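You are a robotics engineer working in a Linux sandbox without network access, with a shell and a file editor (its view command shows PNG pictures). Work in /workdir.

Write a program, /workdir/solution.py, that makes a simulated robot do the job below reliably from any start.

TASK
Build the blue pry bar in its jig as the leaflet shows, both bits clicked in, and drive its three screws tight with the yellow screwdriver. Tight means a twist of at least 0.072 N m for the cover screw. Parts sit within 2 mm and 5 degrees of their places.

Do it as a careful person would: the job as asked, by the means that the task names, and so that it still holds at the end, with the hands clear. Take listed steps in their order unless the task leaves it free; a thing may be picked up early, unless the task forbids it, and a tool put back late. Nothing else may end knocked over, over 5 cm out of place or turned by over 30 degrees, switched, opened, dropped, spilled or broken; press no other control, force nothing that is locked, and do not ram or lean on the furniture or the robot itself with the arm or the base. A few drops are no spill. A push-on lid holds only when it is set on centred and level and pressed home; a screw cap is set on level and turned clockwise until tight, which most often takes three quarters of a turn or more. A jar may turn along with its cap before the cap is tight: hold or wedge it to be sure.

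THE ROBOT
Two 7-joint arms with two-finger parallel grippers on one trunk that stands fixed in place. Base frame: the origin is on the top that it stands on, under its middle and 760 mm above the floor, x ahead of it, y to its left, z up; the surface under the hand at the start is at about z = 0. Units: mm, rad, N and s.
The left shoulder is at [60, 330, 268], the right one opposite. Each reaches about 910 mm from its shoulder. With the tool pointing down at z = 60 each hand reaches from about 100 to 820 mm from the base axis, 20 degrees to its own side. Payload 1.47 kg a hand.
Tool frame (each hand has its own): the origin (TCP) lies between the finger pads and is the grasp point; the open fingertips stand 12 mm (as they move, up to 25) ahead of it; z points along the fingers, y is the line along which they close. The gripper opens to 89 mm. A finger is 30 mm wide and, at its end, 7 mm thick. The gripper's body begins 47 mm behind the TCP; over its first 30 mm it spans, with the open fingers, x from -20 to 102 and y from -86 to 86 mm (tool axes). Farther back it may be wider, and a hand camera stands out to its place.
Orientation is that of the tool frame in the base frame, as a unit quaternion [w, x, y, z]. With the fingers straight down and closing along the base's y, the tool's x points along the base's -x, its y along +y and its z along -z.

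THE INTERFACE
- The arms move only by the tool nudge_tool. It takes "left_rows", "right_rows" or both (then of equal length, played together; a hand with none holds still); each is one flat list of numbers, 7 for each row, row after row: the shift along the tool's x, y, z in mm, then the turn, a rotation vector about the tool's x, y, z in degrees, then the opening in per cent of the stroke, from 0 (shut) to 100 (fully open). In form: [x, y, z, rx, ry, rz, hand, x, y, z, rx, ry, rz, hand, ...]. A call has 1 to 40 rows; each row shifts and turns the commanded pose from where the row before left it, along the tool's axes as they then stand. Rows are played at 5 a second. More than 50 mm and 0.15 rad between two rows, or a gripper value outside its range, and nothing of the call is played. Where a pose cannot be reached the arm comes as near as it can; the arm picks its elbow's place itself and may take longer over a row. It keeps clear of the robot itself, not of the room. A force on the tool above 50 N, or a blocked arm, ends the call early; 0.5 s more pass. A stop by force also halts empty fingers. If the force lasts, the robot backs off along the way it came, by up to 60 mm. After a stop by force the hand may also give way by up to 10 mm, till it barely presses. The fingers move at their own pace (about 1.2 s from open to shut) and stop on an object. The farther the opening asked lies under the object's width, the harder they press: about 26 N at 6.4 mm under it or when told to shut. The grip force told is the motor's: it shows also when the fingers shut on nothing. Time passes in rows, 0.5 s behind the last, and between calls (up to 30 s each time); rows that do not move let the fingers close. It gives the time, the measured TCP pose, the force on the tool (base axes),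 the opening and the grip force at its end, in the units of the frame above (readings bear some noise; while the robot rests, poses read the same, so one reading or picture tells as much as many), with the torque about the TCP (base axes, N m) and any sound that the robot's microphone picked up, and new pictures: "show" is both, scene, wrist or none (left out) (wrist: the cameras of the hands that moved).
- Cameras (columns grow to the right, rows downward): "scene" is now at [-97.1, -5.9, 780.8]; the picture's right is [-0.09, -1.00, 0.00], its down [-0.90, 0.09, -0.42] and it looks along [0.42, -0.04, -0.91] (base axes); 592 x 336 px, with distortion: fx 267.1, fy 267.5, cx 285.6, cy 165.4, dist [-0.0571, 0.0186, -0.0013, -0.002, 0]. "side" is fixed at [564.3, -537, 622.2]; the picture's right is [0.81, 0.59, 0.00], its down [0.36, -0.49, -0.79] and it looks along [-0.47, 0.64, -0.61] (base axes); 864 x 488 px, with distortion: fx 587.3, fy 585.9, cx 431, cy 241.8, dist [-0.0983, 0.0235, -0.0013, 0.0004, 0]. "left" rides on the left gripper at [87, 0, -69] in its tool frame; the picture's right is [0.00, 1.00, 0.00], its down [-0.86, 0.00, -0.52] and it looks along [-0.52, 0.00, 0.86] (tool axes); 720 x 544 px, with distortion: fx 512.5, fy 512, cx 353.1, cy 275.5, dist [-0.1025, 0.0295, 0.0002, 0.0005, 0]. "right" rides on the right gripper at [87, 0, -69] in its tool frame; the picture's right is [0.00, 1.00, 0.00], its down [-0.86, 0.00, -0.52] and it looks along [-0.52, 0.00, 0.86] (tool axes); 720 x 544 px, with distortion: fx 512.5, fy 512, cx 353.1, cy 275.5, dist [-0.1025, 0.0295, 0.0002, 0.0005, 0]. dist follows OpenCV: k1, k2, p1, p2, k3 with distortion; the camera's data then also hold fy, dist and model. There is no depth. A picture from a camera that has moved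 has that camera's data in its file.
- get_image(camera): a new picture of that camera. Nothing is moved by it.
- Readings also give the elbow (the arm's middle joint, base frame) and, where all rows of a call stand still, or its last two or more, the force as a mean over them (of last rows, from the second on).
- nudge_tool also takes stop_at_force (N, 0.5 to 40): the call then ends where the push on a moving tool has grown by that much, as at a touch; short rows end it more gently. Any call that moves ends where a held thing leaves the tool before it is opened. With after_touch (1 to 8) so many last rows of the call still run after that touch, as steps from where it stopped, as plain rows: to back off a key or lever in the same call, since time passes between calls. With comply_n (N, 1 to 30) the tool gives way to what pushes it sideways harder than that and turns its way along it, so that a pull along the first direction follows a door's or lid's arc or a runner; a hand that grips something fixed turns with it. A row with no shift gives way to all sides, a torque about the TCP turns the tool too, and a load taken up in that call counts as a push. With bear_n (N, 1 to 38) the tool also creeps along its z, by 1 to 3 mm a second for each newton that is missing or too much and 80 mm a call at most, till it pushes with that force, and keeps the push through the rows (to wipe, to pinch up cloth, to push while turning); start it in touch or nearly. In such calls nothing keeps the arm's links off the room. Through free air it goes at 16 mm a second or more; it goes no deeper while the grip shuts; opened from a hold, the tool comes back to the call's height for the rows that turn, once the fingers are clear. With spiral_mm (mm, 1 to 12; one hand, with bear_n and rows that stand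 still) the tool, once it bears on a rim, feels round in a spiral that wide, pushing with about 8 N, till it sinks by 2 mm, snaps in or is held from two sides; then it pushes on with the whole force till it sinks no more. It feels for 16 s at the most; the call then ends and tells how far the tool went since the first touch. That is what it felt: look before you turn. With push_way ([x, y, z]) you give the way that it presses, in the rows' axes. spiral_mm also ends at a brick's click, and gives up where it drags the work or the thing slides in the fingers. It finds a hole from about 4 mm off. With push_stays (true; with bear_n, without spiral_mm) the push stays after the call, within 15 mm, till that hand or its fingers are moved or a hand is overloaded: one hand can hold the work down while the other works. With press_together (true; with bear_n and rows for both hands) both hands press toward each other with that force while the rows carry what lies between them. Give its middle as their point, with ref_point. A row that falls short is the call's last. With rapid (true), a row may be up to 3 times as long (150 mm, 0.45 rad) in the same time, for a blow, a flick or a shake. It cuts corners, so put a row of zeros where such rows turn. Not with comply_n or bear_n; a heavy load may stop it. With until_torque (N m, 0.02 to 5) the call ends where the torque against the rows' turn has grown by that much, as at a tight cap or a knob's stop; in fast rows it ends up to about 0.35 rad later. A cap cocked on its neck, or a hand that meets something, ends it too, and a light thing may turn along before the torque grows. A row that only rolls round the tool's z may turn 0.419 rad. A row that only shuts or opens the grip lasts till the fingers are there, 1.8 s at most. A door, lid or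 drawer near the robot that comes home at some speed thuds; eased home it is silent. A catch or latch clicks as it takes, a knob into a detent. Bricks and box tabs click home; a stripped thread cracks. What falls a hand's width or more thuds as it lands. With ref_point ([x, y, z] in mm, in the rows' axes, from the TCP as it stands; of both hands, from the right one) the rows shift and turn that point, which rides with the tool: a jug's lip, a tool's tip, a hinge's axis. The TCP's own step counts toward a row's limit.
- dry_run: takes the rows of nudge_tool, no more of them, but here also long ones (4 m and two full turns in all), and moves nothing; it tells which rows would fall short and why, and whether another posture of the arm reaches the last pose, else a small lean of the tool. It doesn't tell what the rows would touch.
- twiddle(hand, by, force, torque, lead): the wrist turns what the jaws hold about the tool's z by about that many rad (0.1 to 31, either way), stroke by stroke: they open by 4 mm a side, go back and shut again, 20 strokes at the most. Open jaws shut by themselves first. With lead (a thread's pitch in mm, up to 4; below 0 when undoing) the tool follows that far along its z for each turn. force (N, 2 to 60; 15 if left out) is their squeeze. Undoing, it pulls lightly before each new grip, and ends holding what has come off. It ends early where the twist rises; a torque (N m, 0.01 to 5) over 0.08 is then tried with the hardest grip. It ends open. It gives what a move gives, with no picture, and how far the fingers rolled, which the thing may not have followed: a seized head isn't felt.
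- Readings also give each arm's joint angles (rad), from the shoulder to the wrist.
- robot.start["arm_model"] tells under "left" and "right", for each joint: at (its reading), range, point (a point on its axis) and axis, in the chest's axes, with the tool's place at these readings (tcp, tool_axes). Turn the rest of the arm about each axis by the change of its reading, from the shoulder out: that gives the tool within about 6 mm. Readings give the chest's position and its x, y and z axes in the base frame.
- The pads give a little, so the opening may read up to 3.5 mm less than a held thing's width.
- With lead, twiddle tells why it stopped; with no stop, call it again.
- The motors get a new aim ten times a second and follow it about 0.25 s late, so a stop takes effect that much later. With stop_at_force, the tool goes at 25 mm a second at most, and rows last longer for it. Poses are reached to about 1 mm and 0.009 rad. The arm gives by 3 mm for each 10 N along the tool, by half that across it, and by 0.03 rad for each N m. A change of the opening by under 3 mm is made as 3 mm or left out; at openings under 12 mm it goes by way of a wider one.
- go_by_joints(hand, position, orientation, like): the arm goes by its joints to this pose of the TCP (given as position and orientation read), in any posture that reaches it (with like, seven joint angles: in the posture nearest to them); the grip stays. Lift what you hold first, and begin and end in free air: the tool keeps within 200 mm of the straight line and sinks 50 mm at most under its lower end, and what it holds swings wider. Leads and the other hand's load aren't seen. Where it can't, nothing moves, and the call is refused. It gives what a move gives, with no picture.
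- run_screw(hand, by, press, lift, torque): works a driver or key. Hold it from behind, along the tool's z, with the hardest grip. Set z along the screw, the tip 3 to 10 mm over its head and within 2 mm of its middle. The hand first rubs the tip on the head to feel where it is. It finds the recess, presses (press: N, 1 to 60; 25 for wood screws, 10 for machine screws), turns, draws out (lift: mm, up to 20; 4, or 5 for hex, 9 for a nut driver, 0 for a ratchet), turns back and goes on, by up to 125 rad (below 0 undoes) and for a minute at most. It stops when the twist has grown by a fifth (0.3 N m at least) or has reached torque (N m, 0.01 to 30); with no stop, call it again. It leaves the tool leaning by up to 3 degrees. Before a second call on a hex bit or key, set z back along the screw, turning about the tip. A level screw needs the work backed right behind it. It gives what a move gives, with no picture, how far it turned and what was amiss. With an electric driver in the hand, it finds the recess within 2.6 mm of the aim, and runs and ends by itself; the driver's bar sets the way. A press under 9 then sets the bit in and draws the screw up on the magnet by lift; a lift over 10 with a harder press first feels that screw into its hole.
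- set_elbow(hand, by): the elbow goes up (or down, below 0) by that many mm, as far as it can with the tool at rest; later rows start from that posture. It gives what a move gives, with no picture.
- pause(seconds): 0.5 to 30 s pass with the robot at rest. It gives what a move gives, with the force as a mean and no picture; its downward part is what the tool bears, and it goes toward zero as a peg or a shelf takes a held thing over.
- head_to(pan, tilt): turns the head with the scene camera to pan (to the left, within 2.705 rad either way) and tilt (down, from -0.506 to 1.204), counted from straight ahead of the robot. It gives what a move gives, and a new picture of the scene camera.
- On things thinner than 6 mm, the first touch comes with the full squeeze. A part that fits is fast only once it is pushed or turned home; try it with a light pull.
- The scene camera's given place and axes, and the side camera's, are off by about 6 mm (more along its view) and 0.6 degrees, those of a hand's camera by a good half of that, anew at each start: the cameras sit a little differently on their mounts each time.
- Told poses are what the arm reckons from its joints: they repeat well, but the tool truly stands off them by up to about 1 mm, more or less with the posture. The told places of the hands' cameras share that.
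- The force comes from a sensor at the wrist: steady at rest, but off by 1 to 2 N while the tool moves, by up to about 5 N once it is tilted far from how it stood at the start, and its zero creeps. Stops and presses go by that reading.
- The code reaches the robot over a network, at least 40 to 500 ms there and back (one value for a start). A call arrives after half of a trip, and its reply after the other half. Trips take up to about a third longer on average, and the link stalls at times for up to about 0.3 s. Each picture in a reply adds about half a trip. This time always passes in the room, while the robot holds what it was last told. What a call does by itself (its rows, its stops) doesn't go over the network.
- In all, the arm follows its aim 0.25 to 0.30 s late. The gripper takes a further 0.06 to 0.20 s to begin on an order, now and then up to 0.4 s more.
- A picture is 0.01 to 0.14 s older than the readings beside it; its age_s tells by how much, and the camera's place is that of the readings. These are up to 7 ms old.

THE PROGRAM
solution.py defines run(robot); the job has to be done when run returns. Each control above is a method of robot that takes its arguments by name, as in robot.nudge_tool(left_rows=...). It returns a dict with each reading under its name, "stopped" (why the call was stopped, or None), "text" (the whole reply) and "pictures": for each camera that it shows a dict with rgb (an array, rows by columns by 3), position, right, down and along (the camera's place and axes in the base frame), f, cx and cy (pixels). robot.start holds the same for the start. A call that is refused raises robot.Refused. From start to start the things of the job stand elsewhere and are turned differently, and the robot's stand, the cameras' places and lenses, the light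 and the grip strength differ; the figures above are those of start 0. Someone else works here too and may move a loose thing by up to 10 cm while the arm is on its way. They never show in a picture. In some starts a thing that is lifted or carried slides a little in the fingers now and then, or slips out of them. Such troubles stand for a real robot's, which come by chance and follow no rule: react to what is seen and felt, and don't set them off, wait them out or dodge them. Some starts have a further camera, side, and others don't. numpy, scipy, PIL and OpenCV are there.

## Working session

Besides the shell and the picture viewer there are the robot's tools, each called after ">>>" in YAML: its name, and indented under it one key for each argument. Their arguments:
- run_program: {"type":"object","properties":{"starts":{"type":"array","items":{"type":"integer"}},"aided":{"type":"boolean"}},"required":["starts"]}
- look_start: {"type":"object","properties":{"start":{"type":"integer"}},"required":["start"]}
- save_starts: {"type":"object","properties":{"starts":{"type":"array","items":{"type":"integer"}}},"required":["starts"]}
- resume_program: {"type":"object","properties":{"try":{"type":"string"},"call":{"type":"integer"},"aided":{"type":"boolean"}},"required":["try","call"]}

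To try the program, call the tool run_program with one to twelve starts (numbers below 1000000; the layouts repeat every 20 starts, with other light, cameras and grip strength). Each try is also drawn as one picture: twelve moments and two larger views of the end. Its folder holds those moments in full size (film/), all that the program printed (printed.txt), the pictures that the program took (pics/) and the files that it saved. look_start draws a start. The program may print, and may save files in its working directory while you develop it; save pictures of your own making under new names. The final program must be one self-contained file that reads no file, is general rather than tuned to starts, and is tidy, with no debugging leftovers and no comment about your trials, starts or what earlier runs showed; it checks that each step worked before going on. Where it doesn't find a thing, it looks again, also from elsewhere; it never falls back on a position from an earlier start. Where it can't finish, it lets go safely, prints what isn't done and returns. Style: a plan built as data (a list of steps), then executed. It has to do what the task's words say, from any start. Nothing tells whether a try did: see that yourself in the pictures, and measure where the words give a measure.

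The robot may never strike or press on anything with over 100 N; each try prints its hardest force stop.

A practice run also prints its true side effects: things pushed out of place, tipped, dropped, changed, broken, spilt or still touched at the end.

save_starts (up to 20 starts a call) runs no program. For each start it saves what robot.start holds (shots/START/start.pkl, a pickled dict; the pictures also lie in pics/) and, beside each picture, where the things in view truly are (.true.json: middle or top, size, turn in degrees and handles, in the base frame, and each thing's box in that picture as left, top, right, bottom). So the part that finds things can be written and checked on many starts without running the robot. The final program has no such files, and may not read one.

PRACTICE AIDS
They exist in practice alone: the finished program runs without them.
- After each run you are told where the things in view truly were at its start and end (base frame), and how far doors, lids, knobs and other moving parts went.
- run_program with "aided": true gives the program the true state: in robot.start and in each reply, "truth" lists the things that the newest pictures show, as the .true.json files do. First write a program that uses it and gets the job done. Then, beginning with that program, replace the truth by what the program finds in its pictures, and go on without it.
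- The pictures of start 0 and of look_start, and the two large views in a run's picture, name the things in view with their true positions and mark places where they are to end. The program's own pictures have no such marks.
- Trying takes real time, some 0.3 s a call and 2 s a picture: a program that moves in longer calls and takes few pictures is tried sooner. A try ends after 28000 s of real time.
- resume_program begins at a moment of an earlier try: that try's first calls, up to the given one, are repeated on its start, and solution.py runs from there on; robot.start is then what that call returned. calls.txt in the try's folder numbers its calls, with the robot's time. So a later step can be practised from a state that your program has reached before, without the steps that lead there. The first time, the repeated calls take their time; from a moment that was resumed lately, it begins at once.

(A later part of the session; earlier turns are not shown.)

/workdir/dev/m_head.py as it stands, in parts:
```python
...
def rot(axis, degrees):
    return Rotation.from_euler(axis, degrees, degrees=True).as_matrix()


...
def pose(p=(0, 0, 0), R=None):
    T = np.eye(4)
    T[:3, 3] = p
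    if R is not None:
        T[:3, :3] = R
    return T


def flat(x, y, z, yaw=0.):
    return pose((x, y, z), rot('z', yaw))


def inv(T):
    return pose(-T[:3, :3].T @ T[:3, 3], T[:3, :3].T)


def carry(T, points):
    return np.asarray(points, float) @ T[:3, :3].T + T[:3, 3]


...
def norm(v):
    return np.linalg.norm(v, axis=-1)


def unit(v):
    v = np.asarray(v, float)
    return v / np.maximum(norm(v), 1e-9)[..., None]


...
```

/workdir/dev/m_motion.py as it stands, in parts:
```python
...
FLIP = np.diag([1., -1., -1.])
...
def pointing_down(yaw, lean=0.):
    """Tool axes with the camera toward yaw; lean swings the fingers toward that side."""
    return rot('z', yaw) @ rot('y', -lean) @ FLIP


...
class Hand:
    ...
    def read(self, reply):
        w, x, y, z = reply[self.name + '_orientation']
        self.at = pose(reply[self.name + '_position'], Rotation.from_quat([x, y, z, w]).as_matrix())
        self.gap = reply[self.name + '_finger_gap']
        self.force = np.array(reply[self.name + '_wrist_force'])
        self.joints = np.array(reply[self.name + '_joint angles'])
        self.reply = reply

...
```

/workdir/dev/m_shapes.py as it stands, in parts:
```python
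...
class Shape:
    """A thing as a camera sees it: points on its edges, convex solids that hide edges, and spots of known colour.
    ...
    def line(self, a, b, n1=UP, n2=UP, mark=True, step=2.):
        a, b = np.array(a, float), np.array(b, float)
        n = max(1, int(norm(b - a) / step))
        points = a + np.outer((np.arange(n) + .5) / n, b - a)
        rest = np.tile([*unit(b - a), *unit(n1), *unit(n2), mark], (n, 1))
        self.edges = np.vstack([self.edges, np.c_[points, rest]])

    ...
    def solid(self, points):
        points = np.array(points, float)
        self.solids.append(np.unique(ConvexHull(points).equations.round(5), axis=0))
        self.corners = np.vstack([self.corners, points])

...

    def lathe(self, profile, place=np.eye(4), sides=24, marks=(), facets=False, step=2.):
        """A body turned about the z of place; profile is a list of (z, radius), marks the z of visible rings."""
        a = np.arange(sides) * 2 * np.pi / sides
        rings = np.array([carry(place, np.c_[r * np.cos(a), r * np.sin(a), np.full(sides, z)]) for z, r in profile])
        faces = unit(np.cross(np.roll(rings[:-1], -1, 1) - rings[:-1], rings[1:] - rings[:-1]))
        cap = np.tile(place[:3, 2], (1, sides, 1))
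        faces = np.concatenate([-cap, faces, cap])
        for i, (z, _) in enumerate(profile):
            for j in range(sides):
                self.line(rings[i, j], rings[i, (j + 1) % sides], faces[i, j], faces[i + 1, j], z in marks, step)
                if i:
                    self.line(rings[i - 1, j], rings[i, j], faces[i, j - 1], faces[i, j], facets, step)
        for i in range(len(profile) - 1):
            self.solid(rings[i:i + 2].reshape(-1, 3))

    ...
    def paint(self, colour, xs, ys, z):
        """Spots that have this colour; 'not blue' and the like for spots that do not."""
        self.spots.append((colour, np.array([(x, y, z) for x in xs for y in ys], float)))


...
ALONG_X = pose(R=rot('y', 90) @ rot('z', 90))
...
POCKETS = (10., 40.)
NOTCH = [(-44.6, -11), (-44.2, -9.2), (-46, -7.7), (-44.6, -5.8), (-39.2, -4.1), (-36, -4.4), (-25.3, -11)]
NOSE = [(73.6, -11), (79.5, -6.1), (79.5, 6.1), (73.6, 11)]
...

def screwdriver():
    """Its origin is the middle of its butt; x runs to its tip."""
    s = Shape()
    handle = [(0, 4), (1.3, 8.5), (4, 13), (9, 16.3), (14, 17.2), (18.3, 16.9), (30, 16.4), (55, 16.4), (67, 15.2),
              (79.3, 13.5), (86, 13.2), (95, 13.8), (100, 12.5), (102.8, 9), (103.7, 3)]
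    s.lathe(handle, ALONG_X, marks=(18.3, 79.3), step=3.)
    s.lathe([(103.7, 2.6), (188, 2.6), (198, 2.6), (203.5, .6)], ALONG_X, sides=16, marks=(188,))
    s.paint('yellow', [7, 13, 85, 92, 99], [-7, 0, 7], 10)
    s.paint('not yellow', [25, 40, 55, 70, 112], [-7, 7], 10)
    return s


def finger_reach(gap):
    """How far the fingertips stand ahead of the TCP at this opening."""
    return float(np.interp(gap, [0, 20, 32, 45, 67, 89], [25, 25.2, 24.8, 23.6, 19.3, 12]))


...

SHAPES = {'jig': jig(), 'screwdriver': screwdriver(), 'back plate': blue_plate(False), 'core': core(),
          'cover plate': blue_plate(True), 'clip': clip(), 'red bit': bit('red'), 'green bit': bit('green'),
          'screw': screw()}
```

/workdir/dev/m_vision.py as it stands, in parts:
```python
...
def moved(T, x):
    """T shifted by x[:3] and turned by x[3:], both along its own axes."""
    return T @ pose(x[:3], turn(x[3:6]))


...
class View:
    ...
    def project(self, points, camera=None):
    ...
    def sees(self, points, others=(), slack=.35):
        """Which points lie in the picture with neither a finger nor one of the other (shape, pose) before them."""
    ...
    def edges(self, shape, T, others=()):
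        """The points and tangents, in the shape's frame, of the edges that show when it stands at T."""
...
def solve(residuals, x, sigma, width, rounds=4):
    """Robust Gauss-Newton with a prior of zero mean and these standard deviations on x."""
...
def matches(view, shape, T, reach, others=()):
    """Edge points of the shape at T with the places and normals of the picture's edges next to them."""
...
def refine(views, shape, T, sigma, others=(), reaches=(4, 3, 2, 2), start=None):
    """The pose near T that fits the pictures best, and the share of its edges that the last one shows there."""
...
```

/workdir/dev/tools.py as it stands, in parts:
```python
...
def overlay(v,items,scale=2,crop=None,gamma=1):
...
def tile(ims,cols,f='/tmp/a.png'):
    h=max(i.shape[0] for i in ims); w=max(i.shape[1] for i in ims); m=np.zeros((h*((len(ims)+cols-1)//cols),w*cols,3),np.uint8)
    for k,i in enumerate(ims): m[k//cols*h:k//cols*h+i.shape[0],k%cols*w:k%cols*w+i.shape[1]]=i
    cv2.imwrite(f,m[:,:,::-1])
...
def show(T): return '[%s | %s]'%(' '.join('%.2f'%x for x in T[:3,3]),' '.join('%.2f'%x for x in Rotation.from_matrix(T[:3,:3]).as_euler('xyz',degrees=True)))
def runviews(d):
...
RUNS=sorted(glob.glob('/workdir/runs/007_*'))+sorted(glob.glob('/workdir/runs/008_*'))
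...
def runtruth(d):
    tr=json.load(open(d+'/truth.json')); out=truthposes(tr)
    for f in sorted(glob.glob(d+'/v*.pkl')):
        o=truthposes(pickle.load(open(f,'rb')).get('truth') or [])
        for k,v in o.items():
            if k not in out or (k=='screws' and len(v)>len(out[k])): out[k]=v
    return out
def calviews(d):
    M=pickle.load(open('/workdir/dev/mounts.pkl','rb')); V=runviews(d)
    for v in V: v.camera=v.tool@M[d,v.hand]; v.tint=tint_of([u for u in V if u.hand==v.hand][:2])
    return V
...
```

View /tmp/a.png

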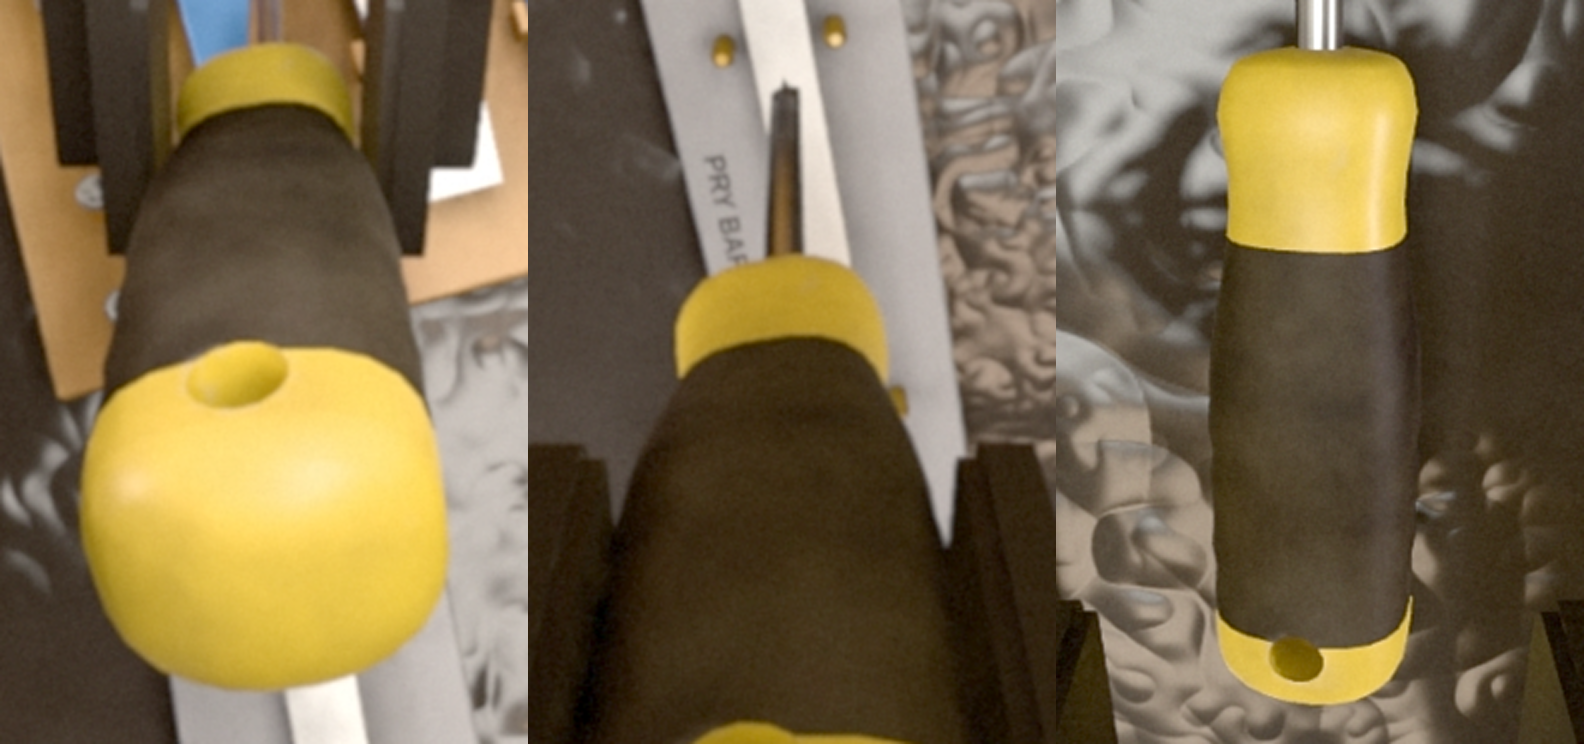

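```bash
cd /workdir; cat > dev/ba_drv.py <<'E'
exec(open('/workdir/dev/tools.py').read())
from scipy.optimize import least_squares
XS=np.array([0,1.3,4,9,14,18.3,30,42,55,67,79.3,86,95,100,102.8,103.7])
R0=np.array([4,8.5,13,16.3,17.2,16.9,16.4,16.4,16.4,15.2,13.5,13.2,13.8,12.5,9,3.])*.97
SX=np.array([103.7,188,198,203.5]); 
# params: R(16), harmonics(6: c1,s1,c2,s2,c4,s4), dx butt, dx ring1, dx ring2, dx front, dx black, dx cone, shaft r, tip r
p=np.r_[R0,0,0,0,0,-.05,0,np.zeros(6),2.7,.6]
def rho(p,a): return 1+p[16]*np.cos(a)+p[17]*np.sin(a)+p[18]*np.cos(2*a)+p[19]*np.sin(2*a)+p[20]*np.cos(4*a)+p[21]*np.sin(4*a)
def xmap(p,x): return x+np.interp(x,[0,18.3,79.3,103.7,188,198,203.5],[*p[22:28],0])
def deform(p,N):  # N: nominal x, angle, is_shaft
    x,a,sh=N.T
    r=np.where(sh>0,np.interp(x,SX,[p[28],p[28],p[28],p[29]]),np.interp(x,XS,p[:16])*rho(p,a))
    return np.c_[xmap(p,x),r*np.cos(a),r*np.sin(a)]
def build(p):
    s=Shape(); nom=[]
    for xs,sh,marks,n in((XS,0,(18.3,79.3),32),(SX,1,(188,),16)):
        a=np.arange(n+1)*2*np.pi/n
        N=np.stack(np.broadcast_arrays(xs[:,None],a,sh),-1); rings=deform(p,N.reshape(-1,3)).reshape(len(xs),n+1,3)
        faces=unit(np.cross(rings[:-1,1:]-rings[:-1,:-1],rings[1:,:-1]-rings[:-1,:-1])); cap=np.tile([1.,0,0],(1,n,1)); faces=np.concatenate([-cap,faces,cap])
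        def ln(i0,j0,i1,j1,f1,f2,m):
            k=len(s.edges); s.line(rings[i0,j0],rings[i1,j1],f1,f2,m,2.); k=len(s.edges)-k
            nom.append(N[i0,j0]+np.outer((np.arange(k)+.5)/k,N[i1,j1]-N[i0,j0]))
        for i,x in enumerate(xs):
            for j in range(n):
                ln(i,j,i,j+1,faces[i,j],faces[i+1,j],x in marks)
                if i: ln(i-1,j,i,j,faces[i,j-1],faces[i,j],False)
            if i: s.solid(rings[i-1:i+1,:-1].reshape(-1,3))
    return s,np.vstack(nom)
groups=[]
for d in RUNS[::2]+['runs/015_start13']:
    V=calviews(d) if d in RUNS else [v for v in runviews(d) if 16<v.n<22]
    T=runtruth(d).get('screwdriver') if d in RUNS else flat(327,-213,15.5,-91)@pose((-102,0,0))
    if T is None: continue
    for h in('left','right'):
        vs=[v for v in V if v.hand==h and v.sees(carry(T,[(50,0,16)]))[0]]
        if len(vs)>=2 and min(norm(v.camera[:3,3]-T[:3,3]) for v in vs)<260: groups.append([vs,T,(2,2,1,.01,.05,2),[]])
W={v.n:v for v in runviews('runs/015_start13')}
groups.append([[W[25],W[27],W[29]],pose((240.5,23,125),rot('z',80)@rot('y',45.5))@pose((-102,0,0)),(1,1,1,.01,.4,.5),[]])
groups.append([[W[35]],pose((240,-57,188.3),rot('z',80)@rot('y',88))@pose((-102,0,0)),(.7,.5,.5,.01,.3,.5),[]])
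print([len(g[0]) for g in groups])
X=np.zeros((len(groups),6)); p0=p.copy(); ps=np.r_[[2]*16,[.05]*6,[2]*6,.5,.3]
for it,reach in enumerate((7,5,4,3,2.5,2)):
    S,nom=build(p); key={tuple(e):k for k,e in enumerate(S.edges[:,:3])}
    obs=[]
    for g,(vs,T,sg,_) in enumerate(groups):
        for v in vs:
            P,uv,n,_=matches(v,S,moved(T,X[g]),reach)
            if len(P)>10: obs.append((g,v,nom[[key[tuple(q)] for q in P]],uv,n))
    def res(z):
        q=z[:30]; x=z[30:].reshape(-1,6)
        return np.concatenate([((v.project(carry(moved(groups[g][1],x[g]),deform(q,N)))-uv)*n).sum(1) for g,v,N,uv,n in obs]+[3*(q-p0)/ps]+[3*x[g]/np.array(groups[g][2]) for g in range(len(groups))])
    z=np.r_[p,X.ravel()]
    for _ in range(2):
        r=res(z); J=np.array([(res(z+1e-4*d)-r)/1e-4 for d in np.eye(len(z))]).T
        w=1/(1+(r/max(.8,reach/2.5))**2)**2; w[-len(z):]=1
        z=z-np.linalg.solve(J.T@(J*w[:,None]),J.T@(w*r))
    p=z[:30]; X=z[30:].reshape(-1,6); print(it,len(r),np.median(abs(res(z))).round(2))
np.set_printoptions(precision=3,suppress=True,linewidth=160)
print(np.c_[xmap(p,XS),p[:16]].round(1).tolist()); print(p[16:22],xmap(p,SX),p[28:]); print(X.round(1))
S,_=build(p); pickle.dump(p,open('/tmp/drv.pkl','wb'))
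tile([overlay(W[18],[(S,moved(groups[-3][1],X[-3]))],2,(450,800)),overlay(W[27],[(S,moved(groups[-2][1],X[-2]))],2,(450,800)),overlay(W[35],[(S,moved(groups[-1][1],X[-1]))],2,(450,900))],3)
E
time python3 dev/ba_drv.py
```

```text
[3, 4, 3, 3, 3, 4, 3, 3, 3, 1]
0 4809 1.32
1 4784 1.01
2 4742 0.88
3 4553 0.8
4 4414 0.73
5 4152 0.66
[[-0.5, 3.5], [0.7, 9.2], [3.4, 14.0], [8.2, 16.7], [13.1, 16.9], [17.3, 16.7], [29.0, 16.4], [41.0, 16.3], [54.0, 16.0], [66.0, 14.6], [78.3, 12.3], [84.9, 12.8], [93.8, 13.2], [98.8, 12.2], [101.6, 8.6], [102.5, 2.9]]
[-0.028  0.015  0.012  0.003 -0.034  0.017] [102.455 188.721 198.    203.5  ] [2.361 0.6  ]
[[ 0.4 -1.  -0.3  0.  -0.  -0.6]
 [-0.7  0.9  1.2  0.  -0.  -0.9]
 [-0.8  0.7  1.1 -0.  -0.  -0.9]
 [-0.6  0.5 -0.1 -0.   0.  -0.6]
 [-1.   0.1 -0.6 -0.   0.  -0.5]
 [-0.7  0.1 -0.3  0.   0.  -0.5]
 [-1.4  0.8 -0.3 -0.   0.  -1. ]
 [ 0.1 -0.5  0.6 -0.  -0.   0.2]
 [ 0.3 -0.1  0.4  0.  -0.1  0.2]
 [ 0.1 -0.1 -0.1  0.   0.   0.2]]
real	0m9.517s
user	0m9.492s
sys	0m0.479s
```

View /tmp/a.png

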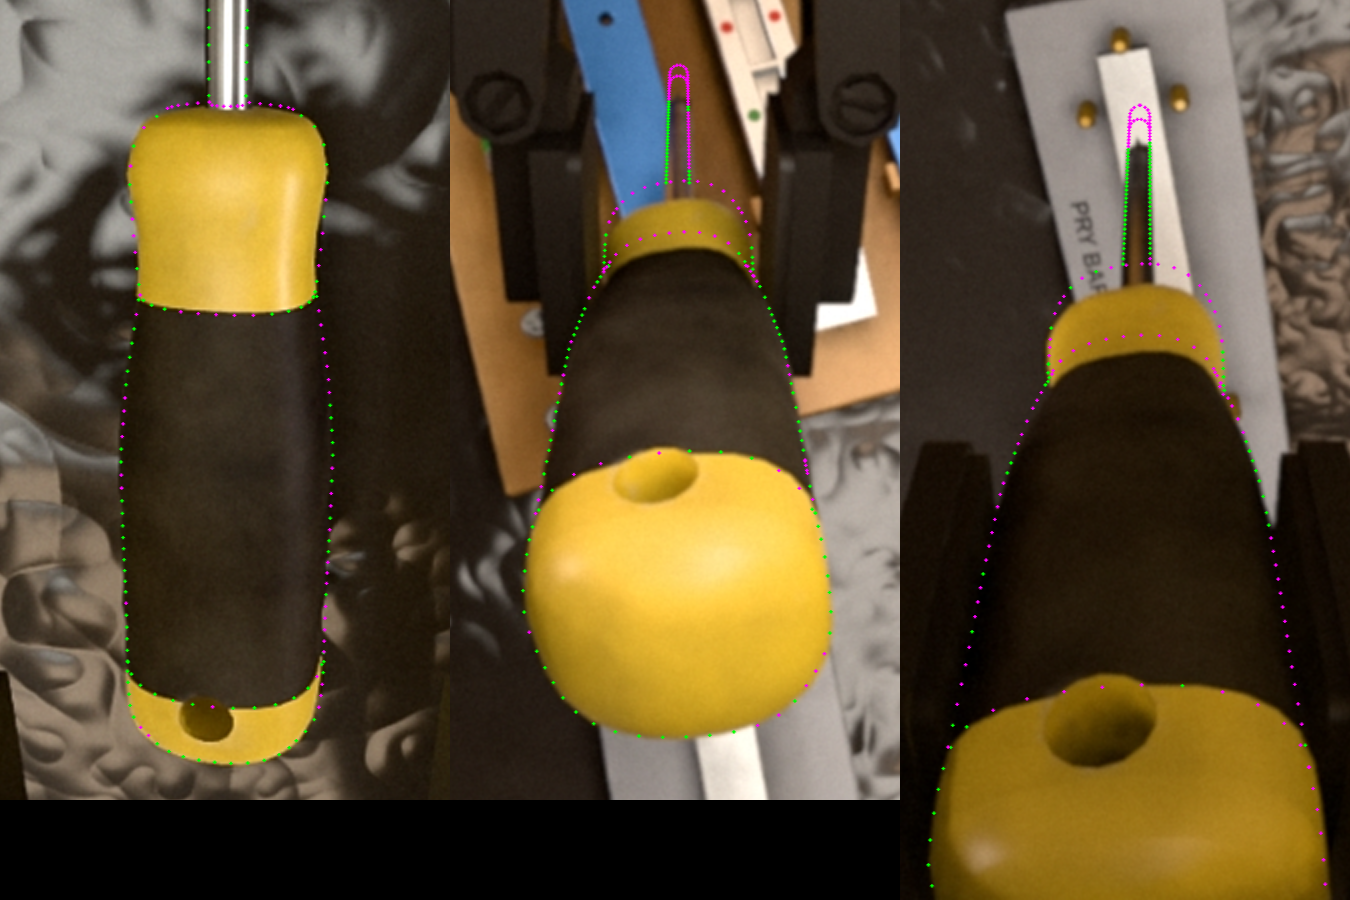

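```bash
cd /workdir; python3 - <<'E'
p='/workdir/dev/ba_drv.py'; s=open(p).read()
s=s.replace("groups.append([vs,T,(2,2,1,.01,.05,2),[]])","groups.append([vs,T@pose((0,0,1.3),rot('y',2.5)),(2,2,1,.01,.5,2),[]])")
s=s.replace("pose((240.5,23,125),rot('z',80)@rot('y',45.5))@pose((-102,0,0)),(1,1,1,.01,.4,.5)","pose((240.5,23,125),rot('z',80)@rot('y',45.5))@pose((-102,0,1.3),rot('y',2.4)),(1,1,1,.01,.5,.5)")
s=s.replace("pose((240,-57,188.3),rot('z',80)@rot('y',88))@pose((-102,0,0)),(.7,.5,.5,.01,.3,.5)","pose((240,-57,188.3),rot('z',80)@rot('y',88))@pose((-102,0,0),rot('y',2)),(1,.5,1,.01,.5,.5)")
open(p,'w').write(s)
E
python3 dev/ba_drv.py
```

```text
[3, 4, 3, 3, 3, 4, 3, 3, 3, 1]
0 5256 1.03
1 5257 0.8
2 5259 0.73
3 5163 0.68
4 5036 0.63
5 4919 0.59
[[-0.7, 3.7], [0.5, 9.4], [3.1, 13.3], [7.9, 16.3], [12.6, 16.5], [16.7, 16.2], [28.4, 16.2], [40.4, 16.1], [53.4, 16.0], [65.5, 14.7], [77.8, 12.2], [84.5, 12.4], [93.5, 13.3], [98.5, 12.3], [101.3, 10.0], [102.2, 3.1]]
[-0.037  0.022  0.035 -0.006 -0.044  0.023] [102.183 188.768 197.807 203.5  ] [2.366 0.602]
[[ 0.5 -0.7 -0.4  0.   0.1 -0.6]
 [-0.6  1.1  1.2  0.  -0.5 -0.8]
 [-0.7  0.9  1.2  0.  -0.3 -1. ]
 [-0.5 -0.1  0.2 -0.   0.  -0.5]
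 [-0.4  0.1 -0.5 -0.   0.2 -0.2]
 [-0.7  0.3  0.2  0.   0.4 -0.5]
 [-1.4  0.7 -0.2 -0.  -0.  -0.6]
 [-0.2 -0.5  0.5 -0.  -0.1  0.3]
 [-0.3  0.1  0.4 -0.   0.   0.2]
 [ 0.1  0.1  0.1 -0.   0.   0.2]]
```

View /tmp/a.png

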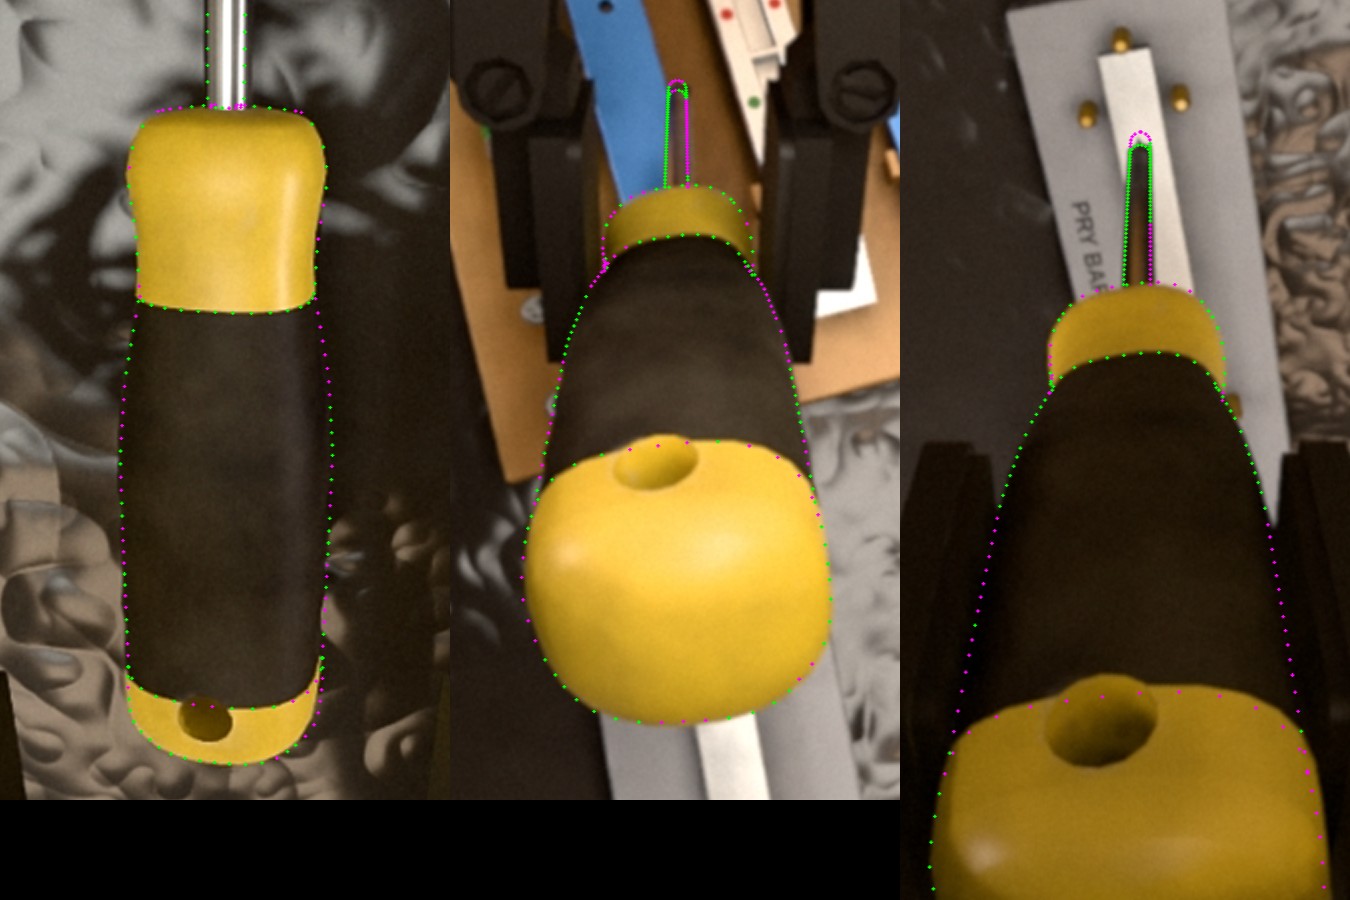

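```bash
cd /workdir
python3 - <<'E'
p='/workdir/dev/m_shapes.py'; s=open(p).read()
old=s[s.index("def screwdriver"):s.index("def finger_reach")]
new='''def screwdriver(whole):
    """Its origin is the middle of its butt; x runs to its tip. The handle is a rounded square."""
    s = Shape()
    s.lathe([(104 if whole else 180, 2.4), (196, 2.4), (DRIVER_LENGTH, .5)], ALONG_X, sides=16, step=2. if whole else 3.)
    if whole:
        a = np.arange(24) * np.pi / 12
        section = 1 - .037 * np.cos(a) + .022 * np.sin(a) + .035 * np.cos(2 * a) - .044 * np.cos(4 * a) + .023 * np.sin(4 * a)
        handle = [(0, 3.7), (1.2, 9.4), (3.8, 13.3), (8.6, 16.3), (17.4, 16.3), (41, 16.1), (54, 16), (66.2, 14.7),
                  (78.5, 12.2), (85.2, 12.4), (94.2, 13.3), (99.2, 12.3), (102, 10), (102.9, 3.1)]
        s.lathe(handle, ALONG_X, marks=(17.4, 78.5), step=3., section=section)
        s.paint('yellow', [7, 13, 85, 92, 99], [-7, 0, 7], 10)
        s.paint('not yellow', [25, 40, 55, 70, 112], [-7, 7], 10)
    return s


'''
s=s.replace(old,new)
s=s.replace("facets=False, step=2.):","facets=False, step=2., section=1.):")
s=s.replace("rings = np.array([carry(place, np.c_[r * np.cos(a), r * np.sin(a), np.full(sides, z)]) for z, r in profile])",
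"u, v = section * np.cos(a), section * np.sin(a)\n        rings = np.array([carry(place, np.c_[r * u, r * v, np.full(sides, z)]) for z, r in profile])")
s=s.replace("'screwdriver': screwdriver(),","'screwdriver': screwdriver(True), 'tip': screwdriver(False),\n         ")
s=s.replace("NOTCH = [","DRIVER_LENGTH = 204.\nNOTCH = [")
open(p,'w').write(s)
E
cat > /tmp/v.py <<'E'
exec(open('/workdir/dev/tools.py').read())
print(ALONG_X.round(1))
W={v.n:v for v in runviews('runs/014_start33')}
H=Shape(); H.lathe([(11, 4.45), (14.2, 4.45), (15.3, 4.1), (16, 3.4)], marks=(14.2,), step=1.)
ims=[]
def crop(v,items,c):
    u=v.project(c[None])[0].astype(int); im=overlay(v,items,5,gamma=.7); return im[max(0,(u[1]-32)*5):(u[1]+32)*5,(u[0]-30)*5:(u[0]+30)*5]
for a,b,p in((113,114,(202.5,36.5,10)),(125,126,(205.3,8.8,10))):
    T,sh=refine([W[a],W[b]],H,flat(*p),(3,3,3,.01,.01,.01)); print(show(T),sh)
    for n in (a,b): ims.append(crop(W[n],[(H,T)],carry(T,(0,0,12))))
for n in (119,120,131,132):
    v=W[n]; T=v.tool@pose((0,0,25+11),FLIP); T,sh=refine([v],SHAPES['screw'],T,(1,1,.3,.5,.5,.01)); print(show(inv(v.tool)@T),sh)
    ims.append(crop(v,[(SHAPES['screw'],T)],carry(T,(0,0,8))))
for n in (136,148):
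    v=W[n]; T,sh=refine([v],SHAPES['screw'],flat(236,-125,26),(1,1,1,.5,.5,.01),[(SHAPES['cover plate'],flat(235.3,-136.5,32,-90))]); print(show(T),sh)
    ims.append(crop(v,[(SHAPES['screw'],T)],carry(T,(0,0,12))))
tile(ims,5)
E
python3 /tmp/v.py
```

```text
[[ 0. -0.  1.  0.]
 [ 1.  0.  0.  0.]
 [-0.  1.  0.  0.]
 [ 0.  0.  0.  1.]]
[202.45 35.54 9.77 | 0.00 0.00 -0.00] 0.46938775510204084
[205.46 8.18 10.17 | 0.00 -0.00 0.00] 0.5306122448979592
[-0.45 -0.36 35.97 | -179.99 -0.00 -0.00] 0.44594594594594594
[0.23 -0.24 36.02 | -179.99 -0.01 -0.00] 0.4805194805194805
[-0.16 0.05 35.99 | 180.00 -0.01 -0.00] 0.4155844155844156
[-0.32 0.05 35.98 | 179.95 0.02 -0.00] 0.5194805194805194
[235.87 -124.83 26.09 | -0.01 -0.01 0.00] 0.7959183673469388
[235.37 -124.82 26.20 | -0.02 -0.03 0.00] 0.6031746031746031
```

View /tmp/a.png

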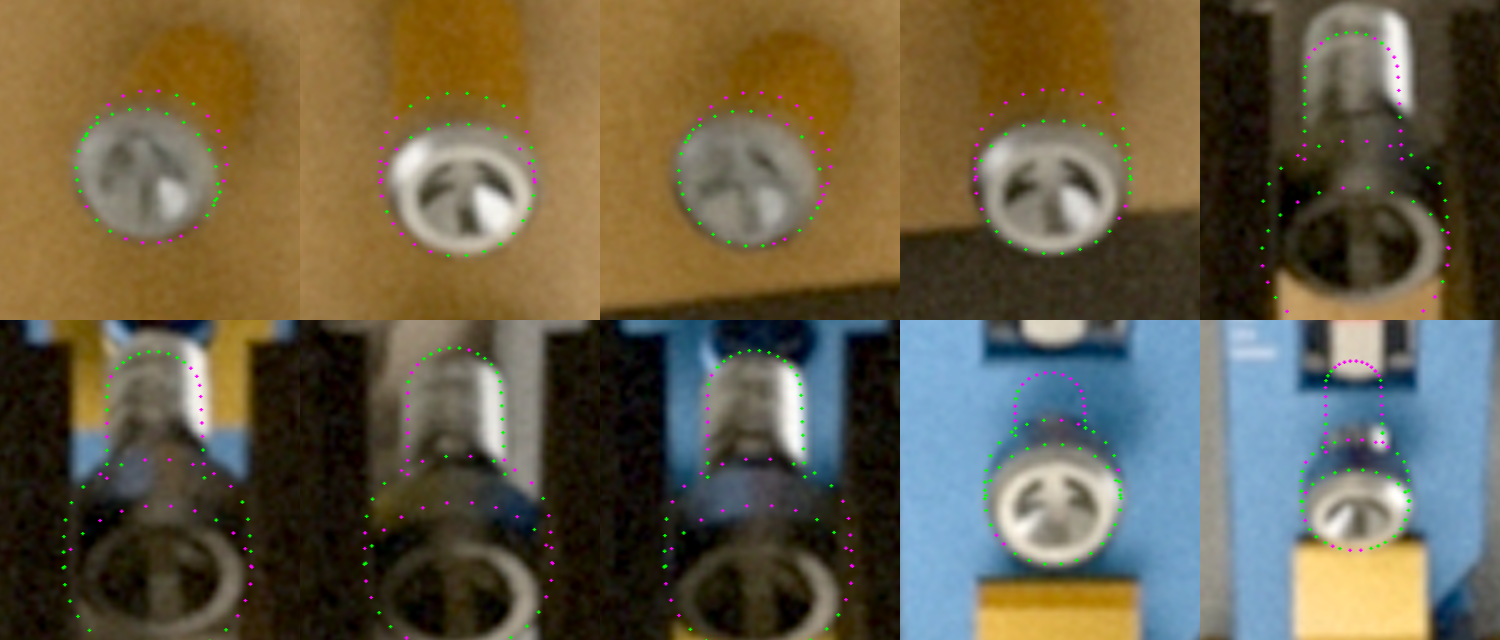

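```bash
cd /workdir; ls; ls dev; wc -l dev/*.py
```

```text
dev
pics
runs
shots
solution.py
start0
an1.py
ba0.py
ba1.py
ba_drv.py
ba_jig.pkl
ba_tray.pkl
base0.py
build.sh
cal1.pkl
cal1.py
cal2.py
lay.py
layouts.pkl
logwrap.py
m_find.py
m_head.py
m_job.py
m_motion.py
m_shapes.py
m_vision.py
mont.py
motion0.py
mounts.pkl
t_find.py
tools.py
vis0.py
x_collect.py
x_hand.py
x_reach.py
    9 dev/an1.py
   85 dev/ba0.py
   20 dev/ba1.py
   61 dev/ba_drv.py
   41 dev/base0.py
   39 dev/cal1.py
   47 dev/cal2.py
   34 dev/lay.py
   48 dev/logwrap.py
  137 dev/m_find.py
   75 dev/m_head.py
  240 dev/m_job.py
  154 dev/m_motion.py
  233 dev/m_shapes.py
  182 dev/m_vision.py
   13 dev/mont.py
   66 dev/motion0.py
   25 dev/t_find.py
   78 dev/tools.py
   41 dev/vis0.py
   28 dev/x_collect.py
   58 dev/x_hand.py
   26 dev/x_reach.py
 1740 total
```

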